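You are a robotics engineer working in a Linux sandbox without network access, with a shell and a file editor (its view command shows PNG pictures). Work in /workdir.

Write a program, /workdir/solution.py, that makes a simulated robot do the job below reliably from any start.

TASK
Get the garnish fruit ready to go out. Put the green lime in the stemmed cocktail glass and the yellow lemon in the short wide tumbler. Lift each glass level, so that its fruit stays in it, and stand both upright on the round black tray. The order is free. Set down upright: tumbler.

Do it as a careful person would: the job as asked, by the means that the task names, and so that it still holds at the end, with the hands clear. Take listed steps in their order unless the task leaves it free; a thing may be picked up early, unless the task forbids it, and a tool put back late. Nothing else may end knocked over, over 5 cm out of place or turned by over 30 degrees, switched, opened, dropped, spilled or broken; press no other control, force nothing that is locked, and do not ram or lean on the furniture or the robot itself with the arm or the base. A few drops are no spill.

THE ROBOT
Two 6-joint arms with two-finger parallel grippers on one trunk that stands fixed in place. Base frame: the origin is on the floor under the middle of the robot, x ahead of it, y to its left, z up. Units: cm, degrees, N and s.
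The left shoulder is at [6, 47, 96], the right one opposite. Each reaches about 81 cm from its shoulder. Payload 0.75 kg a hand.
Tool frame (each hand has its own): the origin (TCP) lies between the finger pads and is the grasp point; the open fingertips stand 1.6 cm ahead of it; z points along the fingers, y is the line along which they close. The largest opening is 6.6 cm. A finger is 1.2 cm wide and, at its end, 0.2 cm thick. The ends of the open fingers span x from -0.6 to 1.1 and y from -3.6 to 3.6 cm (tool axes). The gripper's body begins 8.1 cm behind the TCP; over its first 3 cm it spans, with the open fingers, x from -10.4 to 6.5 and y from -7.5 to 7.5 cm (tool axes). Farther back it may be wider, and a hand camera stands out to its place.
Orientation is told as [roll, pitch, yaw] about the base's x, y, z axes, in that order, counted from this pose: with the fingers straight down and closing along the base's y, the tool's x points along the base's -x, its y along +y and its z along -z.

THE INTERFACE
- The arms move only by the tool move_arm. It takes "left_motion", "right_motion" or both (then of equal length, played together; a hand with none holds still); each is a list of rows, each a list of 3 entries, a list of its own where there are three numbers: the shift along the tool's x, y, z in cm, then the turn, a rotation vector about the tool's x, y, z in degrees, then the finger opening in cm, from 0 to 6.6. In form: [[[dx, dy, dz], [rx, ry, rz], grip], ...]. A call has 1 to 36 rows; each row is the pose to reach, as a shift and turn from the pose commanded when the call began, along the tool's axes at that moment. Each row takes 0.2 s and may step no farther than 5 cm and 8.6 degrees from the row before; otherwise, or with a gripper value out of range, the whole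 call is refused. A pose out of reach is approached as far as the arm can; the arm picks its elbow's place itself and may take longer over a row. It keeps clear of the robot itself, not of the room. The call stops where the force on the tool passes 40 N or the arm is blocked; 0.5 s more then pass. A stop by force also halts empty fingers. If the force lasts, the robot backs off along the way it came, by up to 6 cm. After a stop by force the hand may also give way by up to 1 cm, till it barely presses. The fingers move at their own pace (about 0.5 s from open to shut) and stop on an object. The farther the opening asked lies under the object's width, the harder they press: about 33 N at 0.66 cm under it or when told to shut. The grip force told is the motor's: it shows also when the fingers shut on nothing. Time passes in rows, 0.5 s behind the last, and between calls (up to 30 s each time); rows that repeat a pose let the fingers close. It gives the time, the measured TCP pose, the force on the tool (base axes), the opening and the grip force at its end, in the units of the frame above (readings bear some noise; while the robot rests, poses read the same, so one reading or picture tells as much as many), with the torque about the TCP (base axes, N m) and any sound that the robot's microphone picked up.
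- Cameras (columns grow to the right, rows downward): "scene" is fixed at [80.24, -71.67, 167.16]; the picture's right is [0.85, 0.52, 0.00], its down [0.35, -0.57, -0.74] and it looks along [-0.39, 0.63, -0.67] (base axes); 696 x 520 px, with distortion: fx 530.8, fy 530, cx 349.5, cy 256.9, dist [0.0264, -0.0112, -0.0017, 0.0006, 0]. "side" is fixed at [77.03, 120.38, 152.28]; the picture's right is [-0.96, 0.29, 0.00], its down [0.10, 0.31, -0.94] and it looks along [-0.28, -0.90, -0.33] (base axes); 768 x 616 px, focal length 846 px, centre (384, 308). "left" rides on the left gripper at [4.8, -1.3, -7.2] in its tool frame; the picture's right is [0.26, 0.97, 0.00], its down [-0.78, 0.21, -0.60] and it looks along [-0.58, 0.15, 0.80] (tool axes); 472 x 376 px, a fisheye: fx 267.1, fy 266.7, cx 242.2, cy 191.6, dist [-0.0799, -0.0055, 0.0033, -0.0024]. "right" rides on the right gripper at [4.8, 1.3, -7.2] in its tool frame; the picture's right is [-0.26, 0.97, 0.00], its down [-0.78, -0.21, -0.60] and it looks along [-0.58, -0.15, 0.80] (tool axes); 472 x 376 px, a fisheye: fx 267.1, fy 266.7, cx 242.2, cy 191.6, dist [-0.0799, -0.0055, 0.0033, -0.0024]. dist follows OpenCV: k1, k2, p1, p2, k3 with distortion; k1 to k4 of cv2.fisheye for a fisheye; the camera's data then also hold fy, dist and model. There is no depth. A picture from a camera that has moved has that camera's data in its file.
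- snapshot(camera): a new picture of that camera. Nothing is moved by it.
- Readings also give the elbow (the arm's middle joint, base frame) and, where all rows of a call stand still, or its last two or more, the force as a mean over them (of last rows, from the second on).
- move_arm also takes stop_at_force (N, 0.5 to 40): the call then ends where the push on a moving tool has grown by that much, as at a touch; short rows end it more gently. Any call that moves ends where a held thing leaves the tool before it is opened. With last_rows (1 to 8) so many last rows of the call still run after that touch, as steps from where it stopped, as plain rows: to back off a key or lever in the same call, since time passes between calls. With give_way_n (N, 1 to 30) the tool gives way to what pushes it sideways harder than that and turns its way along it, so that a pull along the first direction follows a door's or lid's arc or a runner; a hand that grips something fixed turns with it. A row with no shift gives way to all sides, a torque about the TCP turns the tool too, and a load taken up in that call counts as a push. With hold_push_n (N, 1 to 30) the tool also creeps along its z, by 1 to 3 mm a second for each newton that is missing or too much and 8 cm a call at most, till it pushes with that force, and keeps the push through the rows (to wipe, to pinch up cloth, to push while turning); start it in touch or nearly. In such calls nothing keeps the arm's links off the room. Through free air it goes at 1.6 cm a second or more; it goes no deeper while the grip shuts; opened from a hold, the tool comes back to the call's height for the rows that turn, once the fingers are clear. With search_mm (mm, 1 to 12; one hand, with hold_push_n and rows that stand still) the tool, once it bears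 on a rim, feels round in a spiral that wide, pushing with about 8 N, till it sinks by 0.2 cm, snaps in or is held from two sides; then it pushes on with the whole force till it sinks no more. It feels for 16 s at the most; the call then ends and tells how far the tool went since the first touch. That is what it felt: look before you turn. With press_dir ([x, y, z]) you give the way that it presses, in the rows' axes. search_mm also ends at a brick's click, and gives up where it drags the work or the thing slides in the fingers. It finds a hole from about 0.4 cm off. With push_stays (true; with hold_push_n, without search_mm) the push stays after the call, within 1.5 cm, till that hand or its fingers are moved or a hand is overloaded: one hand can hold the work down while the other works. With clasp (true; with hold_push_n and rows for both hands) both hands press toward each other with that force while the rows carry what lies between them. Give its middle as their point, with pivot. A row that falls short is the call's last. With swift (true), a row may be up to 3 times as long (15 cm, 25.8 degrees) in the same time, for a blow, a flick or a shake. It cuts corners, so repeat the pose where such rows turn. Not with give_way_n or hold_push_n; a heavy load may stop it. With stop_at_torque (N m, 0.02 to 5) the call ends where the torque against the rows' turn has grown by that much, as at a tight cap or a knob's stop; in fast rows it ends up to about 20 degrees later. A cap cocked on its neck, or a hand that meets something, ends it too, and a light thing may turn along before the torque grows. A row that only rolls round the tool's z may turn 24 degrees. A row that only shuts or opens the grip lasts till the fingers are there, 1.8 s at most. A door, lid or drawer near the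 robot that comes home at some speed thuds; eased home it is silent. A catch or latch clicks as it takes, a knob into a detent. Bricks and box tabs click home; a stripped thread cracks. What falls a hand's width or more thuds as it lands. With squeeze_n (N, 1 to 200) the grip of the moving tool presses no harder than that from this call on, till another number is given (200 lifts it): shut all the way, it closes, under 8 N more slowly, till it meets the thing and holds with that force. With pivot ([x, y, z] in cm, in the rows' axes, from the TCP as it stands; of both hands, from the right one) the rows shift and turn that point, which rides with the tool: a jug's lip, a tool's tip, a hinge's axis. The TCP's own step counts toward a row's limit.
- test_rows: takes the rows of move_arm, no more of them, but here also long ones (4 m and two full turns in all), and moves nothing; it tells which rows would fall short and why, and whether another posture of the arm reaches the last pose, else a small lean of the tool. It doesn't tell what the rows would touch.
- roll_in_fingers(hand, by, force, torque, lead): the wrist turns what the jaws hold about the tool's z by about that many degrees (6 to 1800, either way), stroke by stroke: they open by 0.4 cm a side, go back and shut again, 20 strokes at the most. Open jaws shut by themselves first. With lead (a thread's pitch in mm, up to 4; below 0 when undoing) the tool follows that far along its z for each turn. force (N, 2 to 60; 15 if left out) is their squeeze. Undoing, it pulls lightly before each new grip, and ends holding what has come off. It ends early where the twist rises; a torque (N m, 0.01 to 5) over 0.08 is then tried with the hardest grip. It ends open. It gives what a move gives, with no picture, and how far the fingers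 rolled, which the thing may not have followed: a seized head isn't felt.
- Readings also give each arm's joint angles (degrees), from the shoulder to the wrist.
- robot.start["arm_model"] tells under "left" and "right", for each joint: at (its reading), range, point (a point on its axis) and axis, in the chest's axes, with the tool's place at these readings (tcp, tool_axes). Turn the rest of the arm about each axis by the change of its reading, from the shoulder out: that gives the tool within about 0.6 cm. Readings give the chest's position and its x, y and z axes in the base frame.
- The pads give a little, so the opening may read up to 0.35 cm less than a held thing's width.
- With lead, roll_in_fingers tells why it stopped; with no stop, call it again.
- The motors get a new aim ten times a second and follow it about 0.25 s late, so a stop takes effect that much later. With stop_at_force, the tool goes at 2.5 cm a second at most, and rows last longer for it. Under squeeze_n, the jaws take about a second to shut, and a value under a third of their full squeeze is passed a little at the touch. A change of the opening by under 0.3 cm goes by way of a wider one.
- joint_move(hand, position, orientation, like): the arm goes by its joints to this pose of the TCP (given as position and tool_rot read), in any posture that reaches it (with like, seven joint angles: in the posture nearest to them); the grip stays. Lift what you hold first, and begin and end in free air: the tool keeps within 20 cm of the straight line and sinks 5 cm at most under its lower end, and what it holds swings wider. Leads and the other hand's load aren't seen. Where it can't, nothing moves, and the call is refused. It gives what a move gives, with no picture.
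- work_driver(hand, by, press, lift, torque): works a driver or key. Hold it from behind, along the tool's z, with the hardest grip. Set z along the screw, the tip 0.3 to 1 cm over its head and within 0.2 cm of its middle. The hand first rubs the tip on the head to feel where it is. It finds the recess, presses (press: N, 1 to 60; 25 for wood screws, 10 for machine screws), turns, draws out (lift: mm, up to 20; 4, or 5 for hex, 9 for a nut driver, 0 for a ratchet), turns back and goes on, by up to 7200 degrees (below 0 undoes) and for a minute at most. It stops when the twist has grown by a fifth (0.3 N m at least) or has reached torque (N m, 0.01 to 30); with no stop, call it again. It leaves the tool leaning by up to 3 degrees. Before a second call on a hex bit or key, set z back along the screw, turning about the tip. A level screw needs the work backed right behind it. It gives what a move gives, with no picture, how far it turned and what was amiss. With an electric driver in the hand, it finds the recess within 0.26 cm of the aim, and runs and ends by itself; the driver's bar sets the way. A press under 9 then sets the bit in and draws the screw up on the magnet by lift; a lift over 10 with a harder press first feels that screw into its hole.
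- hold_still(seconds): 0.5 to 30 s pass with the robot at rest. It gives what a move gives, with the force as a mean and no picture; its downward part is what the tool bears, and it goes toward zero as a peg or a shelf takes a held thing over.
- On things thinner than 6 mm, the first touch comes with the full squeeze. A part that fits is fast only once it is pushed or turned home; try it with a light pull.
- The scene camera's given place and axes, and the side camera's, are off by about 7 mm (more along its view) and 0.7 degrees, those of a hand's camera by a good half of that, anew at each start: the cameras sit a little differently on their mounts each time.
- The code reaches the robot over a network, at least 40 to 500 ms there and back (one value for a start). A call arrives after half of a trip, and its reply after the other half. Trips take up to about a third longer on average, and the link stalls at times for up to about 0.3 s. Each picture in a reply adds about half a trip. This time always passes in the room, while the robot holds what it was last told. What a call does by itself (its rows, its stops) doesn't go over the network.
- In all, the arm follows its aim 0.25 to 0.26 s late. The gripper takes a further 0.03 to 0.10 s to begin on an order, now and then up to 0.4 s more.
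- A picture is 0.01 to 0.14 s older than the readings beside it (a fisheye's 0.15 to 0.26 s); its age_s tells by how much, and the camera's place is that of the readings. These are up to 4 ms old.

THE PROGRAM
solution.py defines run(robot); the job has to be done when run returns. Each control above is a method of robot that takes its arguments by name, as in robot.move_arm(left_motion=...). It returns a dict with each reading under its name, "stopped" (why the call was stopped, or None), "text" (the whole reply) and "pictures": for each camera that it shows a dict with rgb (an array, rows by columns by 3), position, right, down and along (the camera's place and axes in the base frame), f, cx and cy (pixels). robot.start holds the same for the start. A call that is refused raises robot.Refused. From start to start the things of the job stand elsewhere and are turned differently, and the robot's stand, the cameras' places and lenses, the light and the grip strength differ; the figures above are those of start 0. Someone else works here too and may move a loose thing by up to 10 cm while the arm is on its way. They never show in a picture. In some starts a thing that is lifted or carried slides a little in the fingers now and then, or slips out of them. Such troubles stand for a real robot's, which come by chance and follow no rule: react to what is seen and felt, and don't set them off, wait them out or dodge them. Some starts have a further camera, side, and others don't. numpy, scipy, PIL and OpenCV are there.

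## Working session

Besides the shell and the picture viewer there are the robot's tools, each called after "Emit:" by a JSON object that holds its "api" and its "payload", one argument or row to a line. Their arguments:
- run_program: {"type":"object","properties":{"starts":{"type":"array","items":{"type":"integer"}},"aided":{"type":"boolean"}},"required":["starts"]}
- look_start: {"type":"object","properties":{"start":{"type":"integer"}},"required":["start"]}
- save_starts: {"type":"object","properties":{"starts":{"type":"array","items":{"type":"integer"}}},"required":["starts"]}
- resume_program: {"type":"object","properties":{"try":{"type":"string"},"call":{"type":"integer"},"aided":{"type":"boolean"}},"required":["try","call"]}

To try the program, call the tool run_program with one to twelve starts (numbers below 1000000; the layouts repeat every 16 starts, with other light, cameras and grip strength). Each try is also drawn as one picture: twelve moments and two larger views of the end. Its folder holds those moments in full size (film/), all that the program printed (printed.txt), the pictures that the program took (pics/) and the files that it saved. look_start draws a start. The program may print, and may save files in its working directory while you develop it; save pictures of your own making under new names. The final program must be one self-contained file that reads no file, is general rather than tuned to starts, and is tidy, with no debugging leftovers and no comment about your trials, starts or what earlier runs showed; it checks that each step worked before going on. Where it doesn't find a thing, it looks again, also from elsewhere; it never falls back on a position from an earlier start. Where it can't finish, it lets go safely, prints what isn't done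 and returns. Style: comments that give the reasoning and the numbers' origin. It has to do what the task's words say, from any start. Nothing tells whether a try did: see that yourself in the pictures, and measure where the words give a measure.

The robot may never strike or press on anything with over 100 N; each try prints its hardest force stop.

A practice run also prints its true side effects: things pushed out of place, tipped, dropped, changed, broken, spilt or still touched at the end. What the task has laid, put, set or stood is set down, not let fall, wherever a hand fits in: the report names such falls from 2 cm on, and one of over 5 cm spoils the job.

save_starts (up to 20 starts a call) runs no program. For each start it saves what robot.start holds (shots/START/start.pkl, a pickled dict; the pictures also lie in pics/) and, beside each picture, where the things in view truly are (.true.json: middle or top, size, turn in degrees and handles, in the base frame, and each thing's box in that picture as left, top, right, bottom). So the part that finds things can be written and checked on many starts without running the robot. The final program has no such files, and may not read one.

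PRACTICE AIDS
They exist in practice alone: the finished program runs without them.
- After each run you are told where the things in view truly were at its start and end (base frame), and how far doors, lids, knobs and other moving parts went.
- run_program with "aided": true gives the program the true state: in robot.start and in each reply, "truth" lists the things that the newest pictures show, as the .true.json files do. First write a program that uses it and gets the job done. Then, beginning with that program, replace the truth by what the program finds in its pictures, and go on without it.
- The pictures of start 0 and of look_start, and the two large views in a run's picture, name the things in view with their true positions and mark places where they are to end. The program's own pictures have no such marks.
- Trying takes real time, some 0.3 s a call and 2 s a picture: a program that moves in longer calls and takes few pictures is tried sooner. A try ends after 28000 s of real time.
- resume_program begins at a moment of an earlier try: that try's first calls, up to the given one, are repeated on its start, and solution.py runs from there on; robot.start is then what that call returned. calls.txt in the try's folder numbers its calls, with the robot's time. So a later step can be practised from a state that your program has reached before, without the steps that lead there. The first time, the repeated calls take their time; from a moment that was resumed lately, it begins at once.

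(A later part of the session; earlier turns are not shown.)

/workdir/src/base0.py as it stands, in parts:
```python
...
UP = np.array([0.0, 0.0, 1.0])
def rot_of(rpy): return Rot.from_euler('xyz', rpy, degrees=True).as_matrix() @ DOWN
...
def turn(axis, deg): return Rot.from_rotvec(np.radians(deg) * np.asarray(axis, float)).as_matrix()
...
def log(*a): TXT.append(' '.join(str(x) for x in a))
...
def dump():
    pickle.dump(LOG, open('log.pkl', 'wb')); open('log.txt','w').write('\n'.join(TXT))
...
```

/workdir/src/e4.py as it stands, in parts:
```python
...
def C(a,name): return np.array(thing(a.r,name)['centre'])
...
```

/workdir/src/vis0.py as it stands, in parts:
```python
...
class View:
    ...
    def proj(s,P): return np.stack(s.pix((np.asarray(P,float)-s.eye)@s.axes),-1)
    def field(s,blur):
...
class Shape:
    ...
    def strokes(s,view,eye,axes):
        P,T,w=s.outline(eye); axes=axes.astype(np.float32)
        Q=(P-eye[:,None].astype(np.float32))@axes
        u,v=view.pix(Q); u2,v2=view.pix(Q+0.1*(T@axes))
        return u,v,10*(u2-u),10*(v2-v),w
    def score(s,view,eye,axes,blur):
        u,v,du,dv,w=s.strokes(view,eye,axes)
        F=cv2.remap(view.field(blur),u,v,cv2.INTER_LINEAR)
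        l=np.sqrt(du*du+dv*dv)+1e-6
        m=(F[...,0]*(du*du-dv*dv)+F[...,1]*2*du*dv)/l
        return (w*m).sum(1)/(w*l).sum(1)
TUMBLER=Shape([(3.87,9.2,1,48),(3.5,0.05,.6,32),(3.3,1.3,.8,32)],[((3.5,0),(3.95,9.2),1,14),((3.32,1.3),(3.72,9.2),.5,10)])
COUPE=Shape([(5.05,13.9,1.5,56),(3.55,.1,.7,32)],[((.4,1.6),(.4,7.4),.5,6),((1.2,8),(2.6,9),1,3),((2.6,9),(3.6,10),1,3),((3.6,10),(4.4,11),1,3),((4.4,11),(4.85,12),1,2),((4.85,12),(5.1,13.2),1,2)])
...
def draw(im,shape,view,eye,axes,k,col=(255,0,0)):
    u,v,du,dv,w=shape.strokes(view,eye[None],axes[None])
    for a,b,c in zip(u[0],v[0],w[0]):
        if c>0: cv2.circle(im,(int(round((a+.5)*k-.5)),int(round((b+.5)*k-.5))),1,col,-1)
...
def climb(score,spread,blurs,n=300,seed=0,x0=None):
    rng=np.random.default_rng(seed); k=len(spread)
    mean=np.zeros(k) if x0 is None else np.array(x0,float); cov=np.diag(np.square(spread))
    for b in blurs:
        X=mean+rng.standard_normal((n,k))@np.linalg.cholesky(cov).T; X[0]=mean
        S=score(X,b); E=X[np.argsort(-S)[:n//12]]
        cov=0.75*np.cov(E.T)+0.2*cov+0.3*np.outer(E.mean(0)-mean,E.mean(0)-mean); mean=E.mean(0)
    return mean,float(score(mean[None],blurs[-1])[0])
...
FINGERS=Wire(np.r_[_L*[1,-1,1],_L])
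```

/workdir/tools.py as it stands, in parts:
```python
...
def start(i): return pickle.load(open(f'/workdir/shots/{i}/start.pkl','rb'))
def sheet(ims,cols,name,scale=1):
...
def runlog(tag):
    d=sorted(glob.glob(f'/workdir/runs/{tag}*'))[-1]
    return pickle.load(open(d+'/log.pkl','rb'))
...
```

```bash
cd /workdir; grep stopped runs/005*/log.txt | cut -c1-260
cat >> src/vis0.py <<'E'
def finger_mask(v,P,R,w):
    m=np.ones(v.rgb.shape[:2],np.uint8); h=w/2
    tip=[(-.5,0,1.55),(.95,0,1.55),(.95,.25,1.55)]; knee=[(-1.8,.3,-3.5),(1.9,.3,-3.5),(1.9,2.4,-3.5),(-1.8,2.4,-3.5)]
    root=[(3.1,.4,-4.9),(3.1,3.2,-4.9),(3.2,.4,-6),(3.2,3.6,-6),(-2.8,.4,-7),(-2.8,4.2,-7),(2,.4,-7),(2,4.2,-7)]
    for s in (-1,1):
        for part in (tip+knee,knee+root):
            A=(np.array(part)+[0,h,0])*[1,s,1]; A=(A[:,None]+A[None]).reshape(-1,3)/2
            cv2.fillConvexPoly(m,cv2.convexHull(v.proj(P+A@R.T).round().astype(np.int32)),0)
    yy,xx=np.indices(m.shape); m[np.hypot(xx-v.c[0],yy-v.c[1])>258]=0
    return cv2.erode(m,np.ones((9,9),np.uint8),borderValue=0).astype(np.float32)
def pulls(shape,view,eye,axes,reach):
    u,v,du,dv,w=[a[0] for a in shape.strokes(view,eye[None],axes[None])]
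    l=np.hypot(du,dv)+1e-6; tu,tv=du/l,dv/l
    s=np.linspace(-2.5,2.5,21,dtype=np.float32)*reach; m=0
    for t in (-.33,0,.33):
        F=cv2.remap(view.field(max(.7,round(reach/4,1))),(u+t*du)[:,None]-tv[:,None]*s,(v+t*dv)[:,None]+tu[:,None]*s,cv2.INTER_LINEAR)
        m=m+(F[...,0]*(tu*tu-tv*tv)[:,None]+F[...,1]*(2*tu*tv)[:,None]-.6*np.abs(F[...,1]*(tu*tu-tv*tv)[:,None]-F[...,0]*(2*tu*tv)[:,None]))/3
    k=np.maximum(m,0)**2*np.exp(-.5*(s/reach)**2); tot=k.sum(1)+1e-9
    return (k*s).sum(1)/tot,w*l*tot/(tot+1.0),np.c_[-tv,tu]
E
cat > t4.py <<'E'
from tools import *
import sys,time,os; sys.path.insert(0,'src'); from vis0 import *; from base0 import rot_of
np.set_printoptions(suppress=True,precision=1,linewidth=160,floatmode='fixed',sign=' ')
SH={'tumbler':TUMBLER,'cocktail glass':COUPE,'round tray':Shape([(17.4,2.3,1,120)],[])}
BT=Shape([(1.45,.25,2,16)],[])
ims=[];OUT=[]
for st in (4,11,13):
    L=runlog(f'005_start{st}'); s=start(st); M={}
    for c in ('left','right'):
        v=View(s['pictures'][c]); P=np.array(s[c+'_position']);R=rot_of(s[c+'_tool_rot'])
        e=R.T@(v.eye-P); A=R.T@v.axes
        M[c]=climb(lambda X,b:FINGERS.score(v,e+X,A,b),[.4]*3,[5,4,3,2,2,1,1,1,.7,.7])[0]-[0,0,.09]
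    last=None
    for i,(tag,r) in enumerate(L):
        if tag!='snap': last=r; lt=tag; continue
        c=list(r['pictures'])[0]
        v=View(r['pictures'][c]); P=np.array(last[c+'_position']);R=rot_of(last[c+'_tool_rot']); v.eye=v.eye+R@M[c]
        v.mask=finger_mask(v,P,R,last[c+'_width'])
        T=[(SH.get(t['name'],BT),np.array([*t['centre'][:2],90])) for t in r['truth'] if t['name'] in SH or 'button' in t['name']]
        def pose(X):
            D=Rot.from_rotvec(X[:,3:],degrees=True).as_matrix(); return P+X[:,:3]+D@(v.eye-P),D@v.axes
        sd=np.array([.5,.5,.5,3,3,3])
        def sc(X,b):
            e,A=pose(X)
            return sum(sh.score(v,e-o,A,b)*(.3 if sh is BT else 1) for sh,o in T)-.01*((X/sd)**2).sum(1)
        def refine(x):
            for reach in (6,5,4,3,3,2,2,1.5,1.5):
                e,A=pose(x+np.r_[np.zeros((1,6)),np.diag(sd*.05)]); H=np.eye(6); g=-x/sd
                for sh,o in T:
                    off,w,n=pulls(sh,v,e[0]-o,A[0],reach); u,vv=sh.strokes(v,e-o,A)[:2]
                    J=((u[1:]-u[0])*n[:,0]+(vv[1:]-vv[0])*n[:,1])/.05; w=w/10/reach**2
                    H+=(J*w)@J.T; g=g+J@(w*off*1.3)
                x=x+sd*np.linalg.solve(H,g)
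            return x,sc(x[None],1)[0]
        X=np.random.default_rng(0).standard_normal((3000,6))*sd*[.3,.3,.3,1,1,1]; S=sc(X,4)
        x,S=max((refine(x) for x in X[np.argsort(-S)[:8]]),key=lambda a:a[1])
        print(st,lt[0],lt[-1],x[:3],x[3:],'tool',R.T@x[:3],R.T@x[3:],'%.1f'%S,*np.delete(last[c+'_joint angles'],2).round().astype(int))
        OUT.append((st,c,P,R,last[c+'_joint angles'],x,S))
        im=(v.rgb*(.6+.4*v.mask[...,None])).astype(np.uint8); e,A=pose(x[None])
        for sh,o in T: draw(im,sh,v,e[0]-o,A[0],1)
        ims.append(im)
pickle.dump(OUT,open('err.pkl','wb'))
sheet(ims[0:9]+ims[20:26]+ims[37:42],5,'v/a.png',.72)
E
time python3 t4.py
```

```text
runs/005_start13/log.txt:2 l b [ 39.8  23.3 119.2] e [-3.   2.1 -0.8] F [11. -8. 12.] w 6.61 0.1 stopped in row 5 (left hand): the force on the tool passed its limit at 40 N (the readings are from after the stop); the commanded pose is now the measured one
runs/005_start13/log.txt:4 l c [ 43.3  27.8 119.6] e [ -7.3 -12.9  -0.4] F [-11.   7. -17.] w 6.61 0.1 stopped in row 4 (left hand): the force on the tool passed its limit at 40 N (the readings are from after the stop); the commanded pose is now the measured o
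runs/005_start4/log.txt:4 l c [ 46.3  34.4 119.6] e [-2.   2.7 -0.4] F [ 3. -0.  2.] w 6.6 0.1 stopped in row 7 (left hand): the force on the tool passed its limit at 40 N (the readings are from after the stop); the commanded pose is now the measured one
4 l a [-0.7  0.2 -0.1] [-0.4  1.7  2.4] tool [ 0.6 -0.4  0.1] [ 1.5  0.9 -2.4] 1.3 47 -11 79 0 112 0
4 l b [-0.8  0.7  0.1] [ 0.7  1.5  3.0] tool [ 1.1 -0.1 -0.1] [ 0.6  1.5 -3.0] 1.0 47 21 34 0 124 0
4 l c [ 0.1  0.2  0.1] [ 1.7  2.6 -0.8] tool [ 0.2  0.1 -0.1] [ 2.5  1.9  0.8] 3.1 17 23 30 1 123 -67
4 l d [-0.0  0.6 -0.2] [ 1.6  1.4 -1.6] tool [ 0.4  0.5  0.1] [-0.3  2.0  1.7] 1.7 33 6 85 0 76 0
4 l e [-0.2  0.3 -0.3] [ 2.5  0.9 -1.5] tool [ 0.5  0.2  0.1] [-0.8  2.0  2.0] 1.4 33 7 89 0 59 0
4 l f [ 0.3  0.6 -0.6] [ 2.4  1.3 -1.3] tool [ 0.7 -0.2  0.5] [ 2.3  0.9  1.8] 2.7 33 0 87 0 64 -79
4 l g [ 0.4  0.5 -0.5] [ 3.1 -0.5  0.6] tool [-0.1 -0.6  0.6] [ 2.6  0.1  1.8] 2.2 43 -4 101 -33 50 -130
4 l h [ 0.5  0.6 -0.2] [ 3.2  0.2  0.3] tool [ 0.1 -0.6  0.4] [ 2.5 -0.7  2.0] 2.3 42 7 90 -33 48 -132
4 l i [ 0.2  0.6 -0.1] [ 3.2 -1.0  0.8] tool [-0.1 -0.6  0.0] [ 2.6 -0.3  2.3] 2.4 58 12 62 -33 61 -141
4 r a [ 0.8  0.4  0.0] [-3.8 -3.6  2.1] tool [-0.9 -0.1 -0.0] [ 5.2 -0.8 -2.1] 1.1 35 -11 80 0 112 0
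4 r b [ 0.2 -0.2 -0.2] [-2.3 -3.5  2.3] tool [-0.1 -0.3  0.2] [ 3.9 -1.6 -2.3] 2.0 35 21 34 0 126 0
4 r c [-0.2  0.5  0.0] [-5.4 -1.9  1.6] tool [-0.4  0.3 -0.0] [ 3.4  4.6 -1.6] 3.8 5 22 32 0 126 -68
4 r d [-0.2  0.5 -0.4] [-5.3 -3.3  1.3] tool [ 0.2  0.5  0.4] [ 5.3 -2.3 -2.7] 1.3 7 -15 100 1 81 -4
4 r e [-0.0  0.1  0.0] [-7.4 -2.8  5.0] tool [-0.0  0.1 -0.0] [ 4.9 -1.4 -7.8] 1.8 7 -13 105 1 63 -4
4 r f [ 0.1  0.0  0.1] [-7.6 -2.1  3.4] tool [-0.0 -0.2 -0.0] [ 1.5  5.1 -6.8] 3.2 7 -19 98 2 72 -84
4 r g [-0.1  0.9 -0.5] [-6.0 -3.7  1.3] tool [ 0.3  0.9  0.4] [ 4.3 -2.5 -5.2] 1.3 5 -34 127 5 48 -8
4 r h [-0.3  1.1  0.0] [-8.8 -2.9  6.2] tool [-0.0  1.2 -0.1] [ -0.9  -1.1 -11.1] 2.0 3 -38 152 45 10 -48
11 l a [ 0.2  0.0  0.1] [-4.3  0.5  2.4] tool [-0.1  0.2 -0.1] [ 3.6 -2.4 -2.4] 0.9 42 -11 79 -1 112 0
11 l b [-0.9  0.4 -0.0] [-2.5  0.6 -0.1] tool [ 0.9 -0.3  0.0] [ 2.2 -1.2  0.1] 2.4 42 21 33 -1 126 0
11 l c [-0.2 -0.1 -0.0] [-1.8 -0.1  0.2] tool [-0.1 -0.2  0.0] [ 0.3 -1.8 -0.2] 3.8 14 22 32 0 126 -64
11 l d [-0.6 -0.0  0.2] [-3.2 -0.1  0.8] tool [ 0.4 -0.2 -0.3] [ 2.7 -1.0 -1.5] 1.2 18 -24 117 0 73 2
11 l e [ 0.2  0.2  0.4] [-5.7  1.1  2.1] tool [-0.3  0.2 -0.3] [ 4.2 -0.5 -4.4] 0.6 18 -21 122 -1 54 2
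11 l f [-0.3 -0.1  0.0] [-2.6 -0.0  1.1] tool [-0.1 -0.2 -0.1] [-0.4 -1.7 -2.2] 3.2 19 -30 116 -2 65 -76
11 l g [-0.3  0.1 -0.4] [-2.9  0.5  1.1] tool [-0.5 -0.1  0.0] [-1.3 -1.0 -2.7] 2.0 38 -33 127 -38 59 -120
11 l h [-0.4  0.1 -0.3] [-2.6 -0.3  1.3] tool [-0.5 -0.1  0.0] [-0.9 -0.2 -2.7] 1.8 32 -20 121 -39 49 -120
11 l i [-0.1  0.3 -0.1] [-2.6  1.2  0.3] tool [-0.2 -0.2 -0.0] [-1.3 -0.9 -2.4] 2.3 51 -17 97 -42 61 -128
11 r a [ 0.3  0.3  0.1] [ 1.7  0.2 -0.4] tool [-0.5  0.0 -0.1] [-1.5 -1.0  0.4] 1.1 42 -11 79 0 112 0
11 r b [-0.7 -0.9 -0.1] [ 0.2  0.1  3.5] tool [ 1.1 -0.2  0.1] [-0.2 -0.1 -3.5] 2.4 42 20 34 0 126 0
11 r c [-0.6  0.4  0.1] [ 0.4  0.1  2.4] tool [-0.2  0.6 -0.1] [-0.2 -0.4 -2.3] 3.6 14 21 33 0 126 -64
11 r d [ 0.1  0.1 -0.2] [-0.3  0.3  2.8] tool [-0.0  0.1  0.3] [-0.5  0.4 -2.8] 1.4 14 -26 109 0 82 1
11 r e [-0.3  0.6 -0.2] [ 0.5 -0.2 -0.7] tool [ 0.3  0.6  0.1] [-0.1 -0.3  0.9] 1.3 14 -24 114 -1 64 2
11 r f [-0.0 -0.0 -0.3] [-0.3  0.1  2.6] tool [ 0.1  0.2  0.2] [-0.3 -1.0 -2.4] 2.9 14 -30 107 -1 74 -78
11 r g [-0.2  0.2 -0.1] [-1.6 -0.2  1.6] tool [ 0.2  0.3  0.0] [ 0.2  0.1 -2.3] 2.1 16 -46 134 -3 53 4
11 r h [-0.1  0.1  0.0] [-2.5  0.1  0.7] tool [ 0.0  0.1 -0.1] [ 0.6  0.6 -2.4] 2.0 16 -56 158 -12 18 13
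13 l a [ 0.2 -0.1  0.2] [-0.4  1.6  1.3] tool [-0.2  0.0 -0.2] [ 1.2  1.1 -1.3] 0.8 35 -11 79 0 112 0
13 l b [-0.4  0.5 -0.3] [ 1.4  0.2 -2.8] tool [ 0.7  0.2  0.3] [-1.0  0.9  2.8] 2.1 35 21 34 0 124 0
13 l c [-0.3  0.2 -0.3] [ 1.8  1.2 -2.7] tool [ 0.4 -0.0  0.3] [-0.2  2.1  2.7] 2.5 27 22 32 0 123 -19
13 l d [-0.7 -0.2 -0.2] [-0.4  1.0 -0.7] tool [ 0.7 -0.4  0.0] [ 0.7  0.9  0.6] 1.0 10 4 87 0 75 -1
13 l e [ 0.0  0.0 -0.6] [ 2.5  1.5 -3.0] tool [ 0.2  0.0  0.6] [-0.7  1.9  3.6] 1.7 10 6 90 1 59 -1
13 l f [-0.1  0.0 -0.7] [ 2.6  1.6 -2.9] tool [ 0.1 -0.4  0.6] [ 1.9  1.0  3.6] 2.7 10 -1 88 0 65 -80
13 l g [ 0.1  0.4 -0.7] [ 3.9  1.5 -1.1] tool [-0.3 -0.3  0.7] [ 2.2 -0.4  3.7] 2.2 21 -5 102 -32 50 -131
13 l h [ 0.3  0.3 -0.4] [ 4.0  2.3 -1.1] tool [-0.0 -0.2  0.6] [ 2.4 -1.2  3.9] 2.2 19 6 90 -31 48 -132
13 l i [-0.1  0.3 -0.5] [ 4.6  0.3 -0.8] tool [-0.4 -0.3  0.2] [ 2.0 -0.3  4.2] 1.1 35 11 62 -32 62 -142
13 r a [ 0.4  0.5 -0.1] [ 1.4  1.1 -4.3] tool [-0.6  0.1  0.1] [-1.7 -0.0  4.3] 1.2 42 -11 79 0 112 0
13 r b [ 0.0 -0.3  0.3] [ 1.7 -1.6 -3.9] tool [ 0.2 -0.3 -0.3] [-0.2 -2.3  4.0] 0.8 42 21 34 0 126 0
13 r c [-0.0  0.1  0.2] [ 0.9  0.1 -3.4] tool [-0.1  0.1 -0.2] [-0.2 -0.9  3.4] 2.8 12 22 32 0 126 -67
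13 r d [-0.1  0.3 -0.3] [ 1.7 -0.5 -3.9] tool [ 0.1  0.3  0.3] [-0.5 -1.0  4.1] 1.4 15 2 82 1 82 -3
13 r e [-0.1  0.2 -0.1] [ 2.3 -0.3 -3.9] tool [ 0.1  0.3  0.1] [-0.2 -1.0  4.4] 2.0 16 3 87 1 65 -3
13 r f [-0.1  0.1 -0.2] [ 2.9  0.4 -3.1] tool [-0.1  0.1  0.1] [ 0.3 -1.1  4.1] 3.2 15 -3 83 1 72 -83
13 r g [ 0.1  0.2 -0.1] [ 3.1  0.2 -3.4] tool [-0.1  0.2  0.2] [-0.1 -0.8  4.5] 2.4 14 -16 115 4 43 -6
13 r h [-0.0  0.0 -0.1] [ 2.8  0.0 -2.3] tool [ 0.1  0.0  0.0] [ 0.5 -0.9  3.5] 2.5 14 -19 136 37 7 -40
real	0m13.817s
user	0m13.120s
sys	0m1.016s
```

View /workdir/v/a.png

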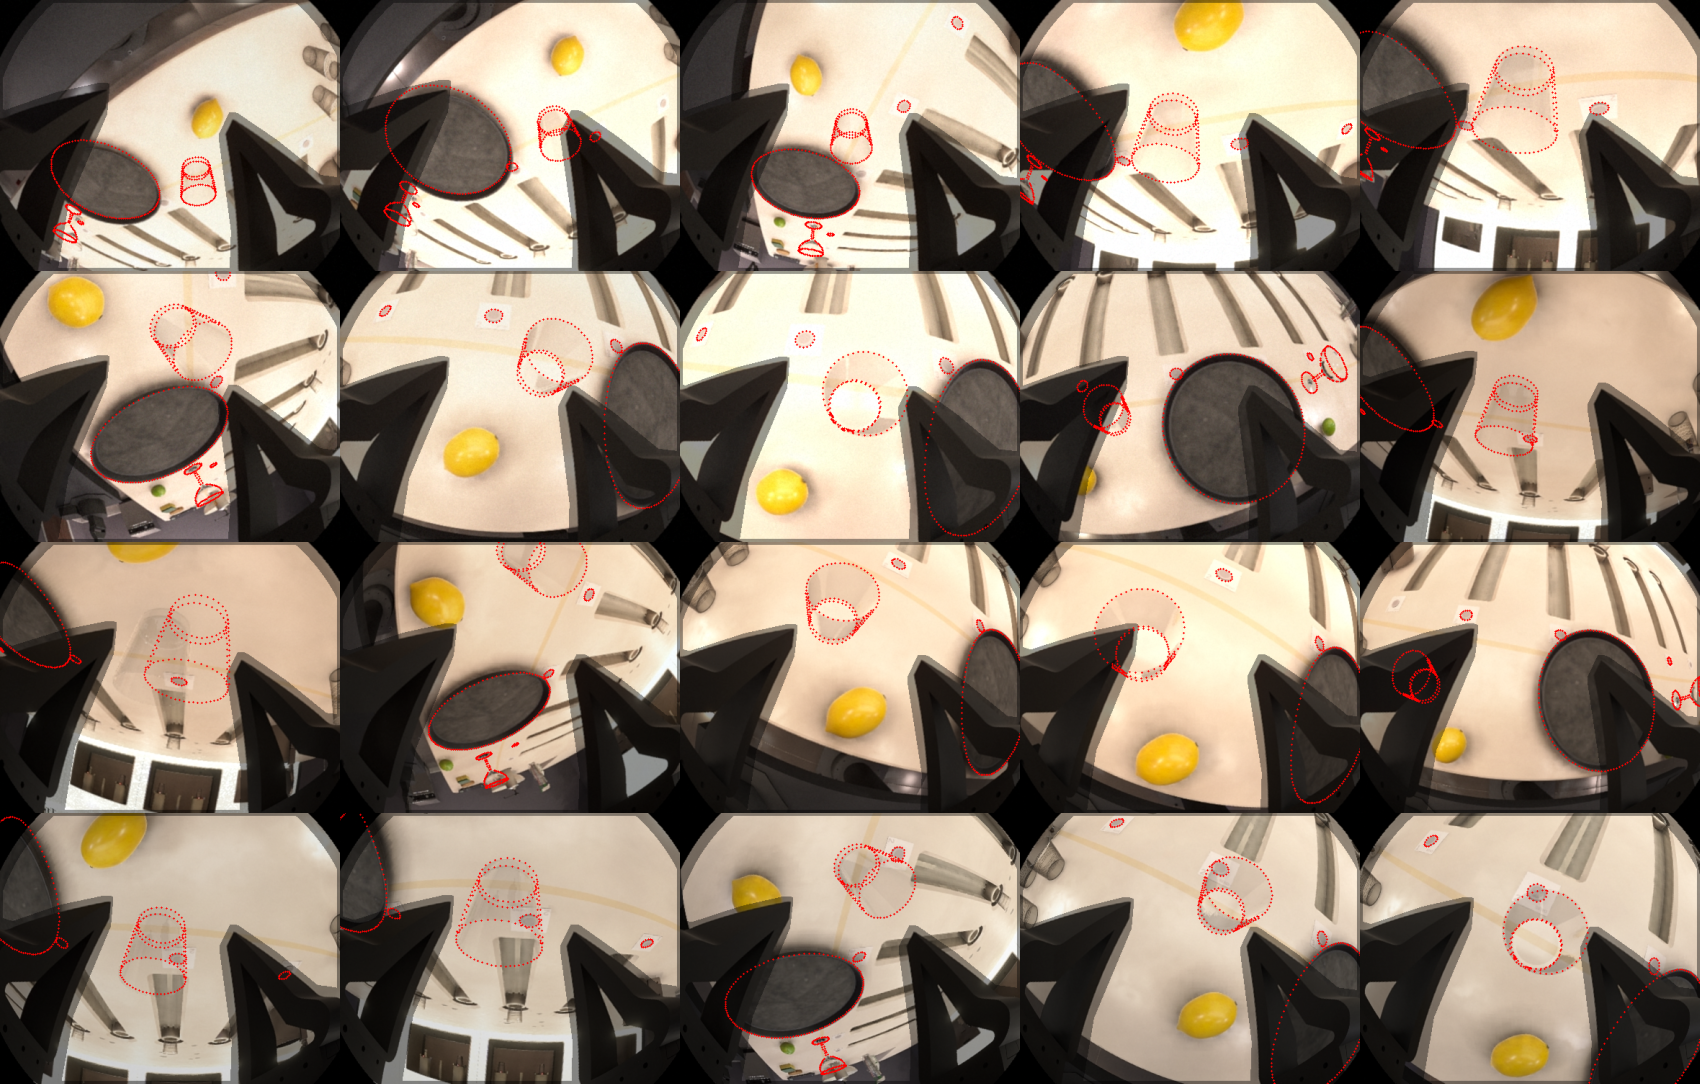

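```bash
cd /workdir; cat > t5.py <<'E'
import pickle,sys,numpy as np; sys.path.insert(0,'src'); from base0 import *
np.set_printoptions(suppress=True,precision=1,linewidth=160,floatmode='fixed',sign=' ')
O=pickle.load(open('err.pkl','rb'))
def jac(q,side):
    s=-1 if side=='left' else 1
    A=turn(UP,s*q[0]); B=A@turn([0,1,0],q[1]+q[3]-90); C=B@turn([1,0,0],s*q[4]); D=C@turn([0,1,0],q[5])
    el=A@turn([0,1,0],q[1]+11.3)@[0,0,30.59]; w=el+30*B[:,0]; t=w+20*D[:,0]
    ax=np.array([UP,A[:,1],A[:,1],B[:,0],C[:,1],D[:,0]]); pt=np.array([0*el,0*el,el,w,w,w])
    return ax.T,np.radians(np.cross(ax,t-pt)).T
for st in (4,11,13):
    for side in ('left','right'):
        o=[x for x in O if x[0]==st and x[1]==side and x[6]>1.35]
        J=np.concatenate([jac(x[4],side)[0] for x in o]); y=np.concatenate([x[5][3:] for x in o])
        dq=np.linalg.solve(J.T@J+np.diag(1/np.array([1,1,1,3,3,3.])**2)*.25,J.T@y); r=(y-J@dq).reshape(-1,3)
        Jv=np.concatenate([jac(x[4],side)[1] for x in o]); yv=np.concatenate([x[5][:3] for x in o])
        print(st,side,dq,'res',np.linalg.norm(r,axis=1),'pos pred rms %.1f act %.1f corr %.2f'%((Jv@dq).std(),yv.std(),np.corrcoef(Jv@dq,yv)[0,1]))
E
python3 t5.py
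```

```text
4 left [ 0.1 -0.3 -0.3  1.0  2.7  1.6] res [ 0.9  0.8  0.2  0.6  0.9  0.1  1.0] pos pred rms 0.5 act 0.4 corr 0.52
4 right [ 0.9 -1.1 -1.1 -5.8  0.8 -4.4] res [ 0.9  0.9  0.3  0.5  0.4] pos pred rms 1.0 act 0.3 corr 0.01
11 left [ 0.4 -0.4 -0.4 -2.1 -0.2 -0.9] res [ 0.6  0.4  0.2  0.2  0.6  0.2] pos pred rms 0.3 act 0.3 corr 0.10
11 right [-0.4 -0.1 -0.1  0.6  0.5 -3.0] res [ 0.7  0.6  0.3  0.7  0.4  0.5] pos pred rms 0.1 act 0.3 corr 0.17
13 left [ 0.3 -0.1 -0.1  0.9  2.1  3.5] res [ 0.9  0.1  0.2  0.4  0.3  0.6] pos pred rms 0.5 act 0.4 corr 0.52
13 right [-0.7 -0.3 -0.3  0.8  0.0  3.1] res [ 0.6  0.4  0.5  0.6  0.3  0.8] pos pred rms 0.3 act 0.2 corr -0.65
```

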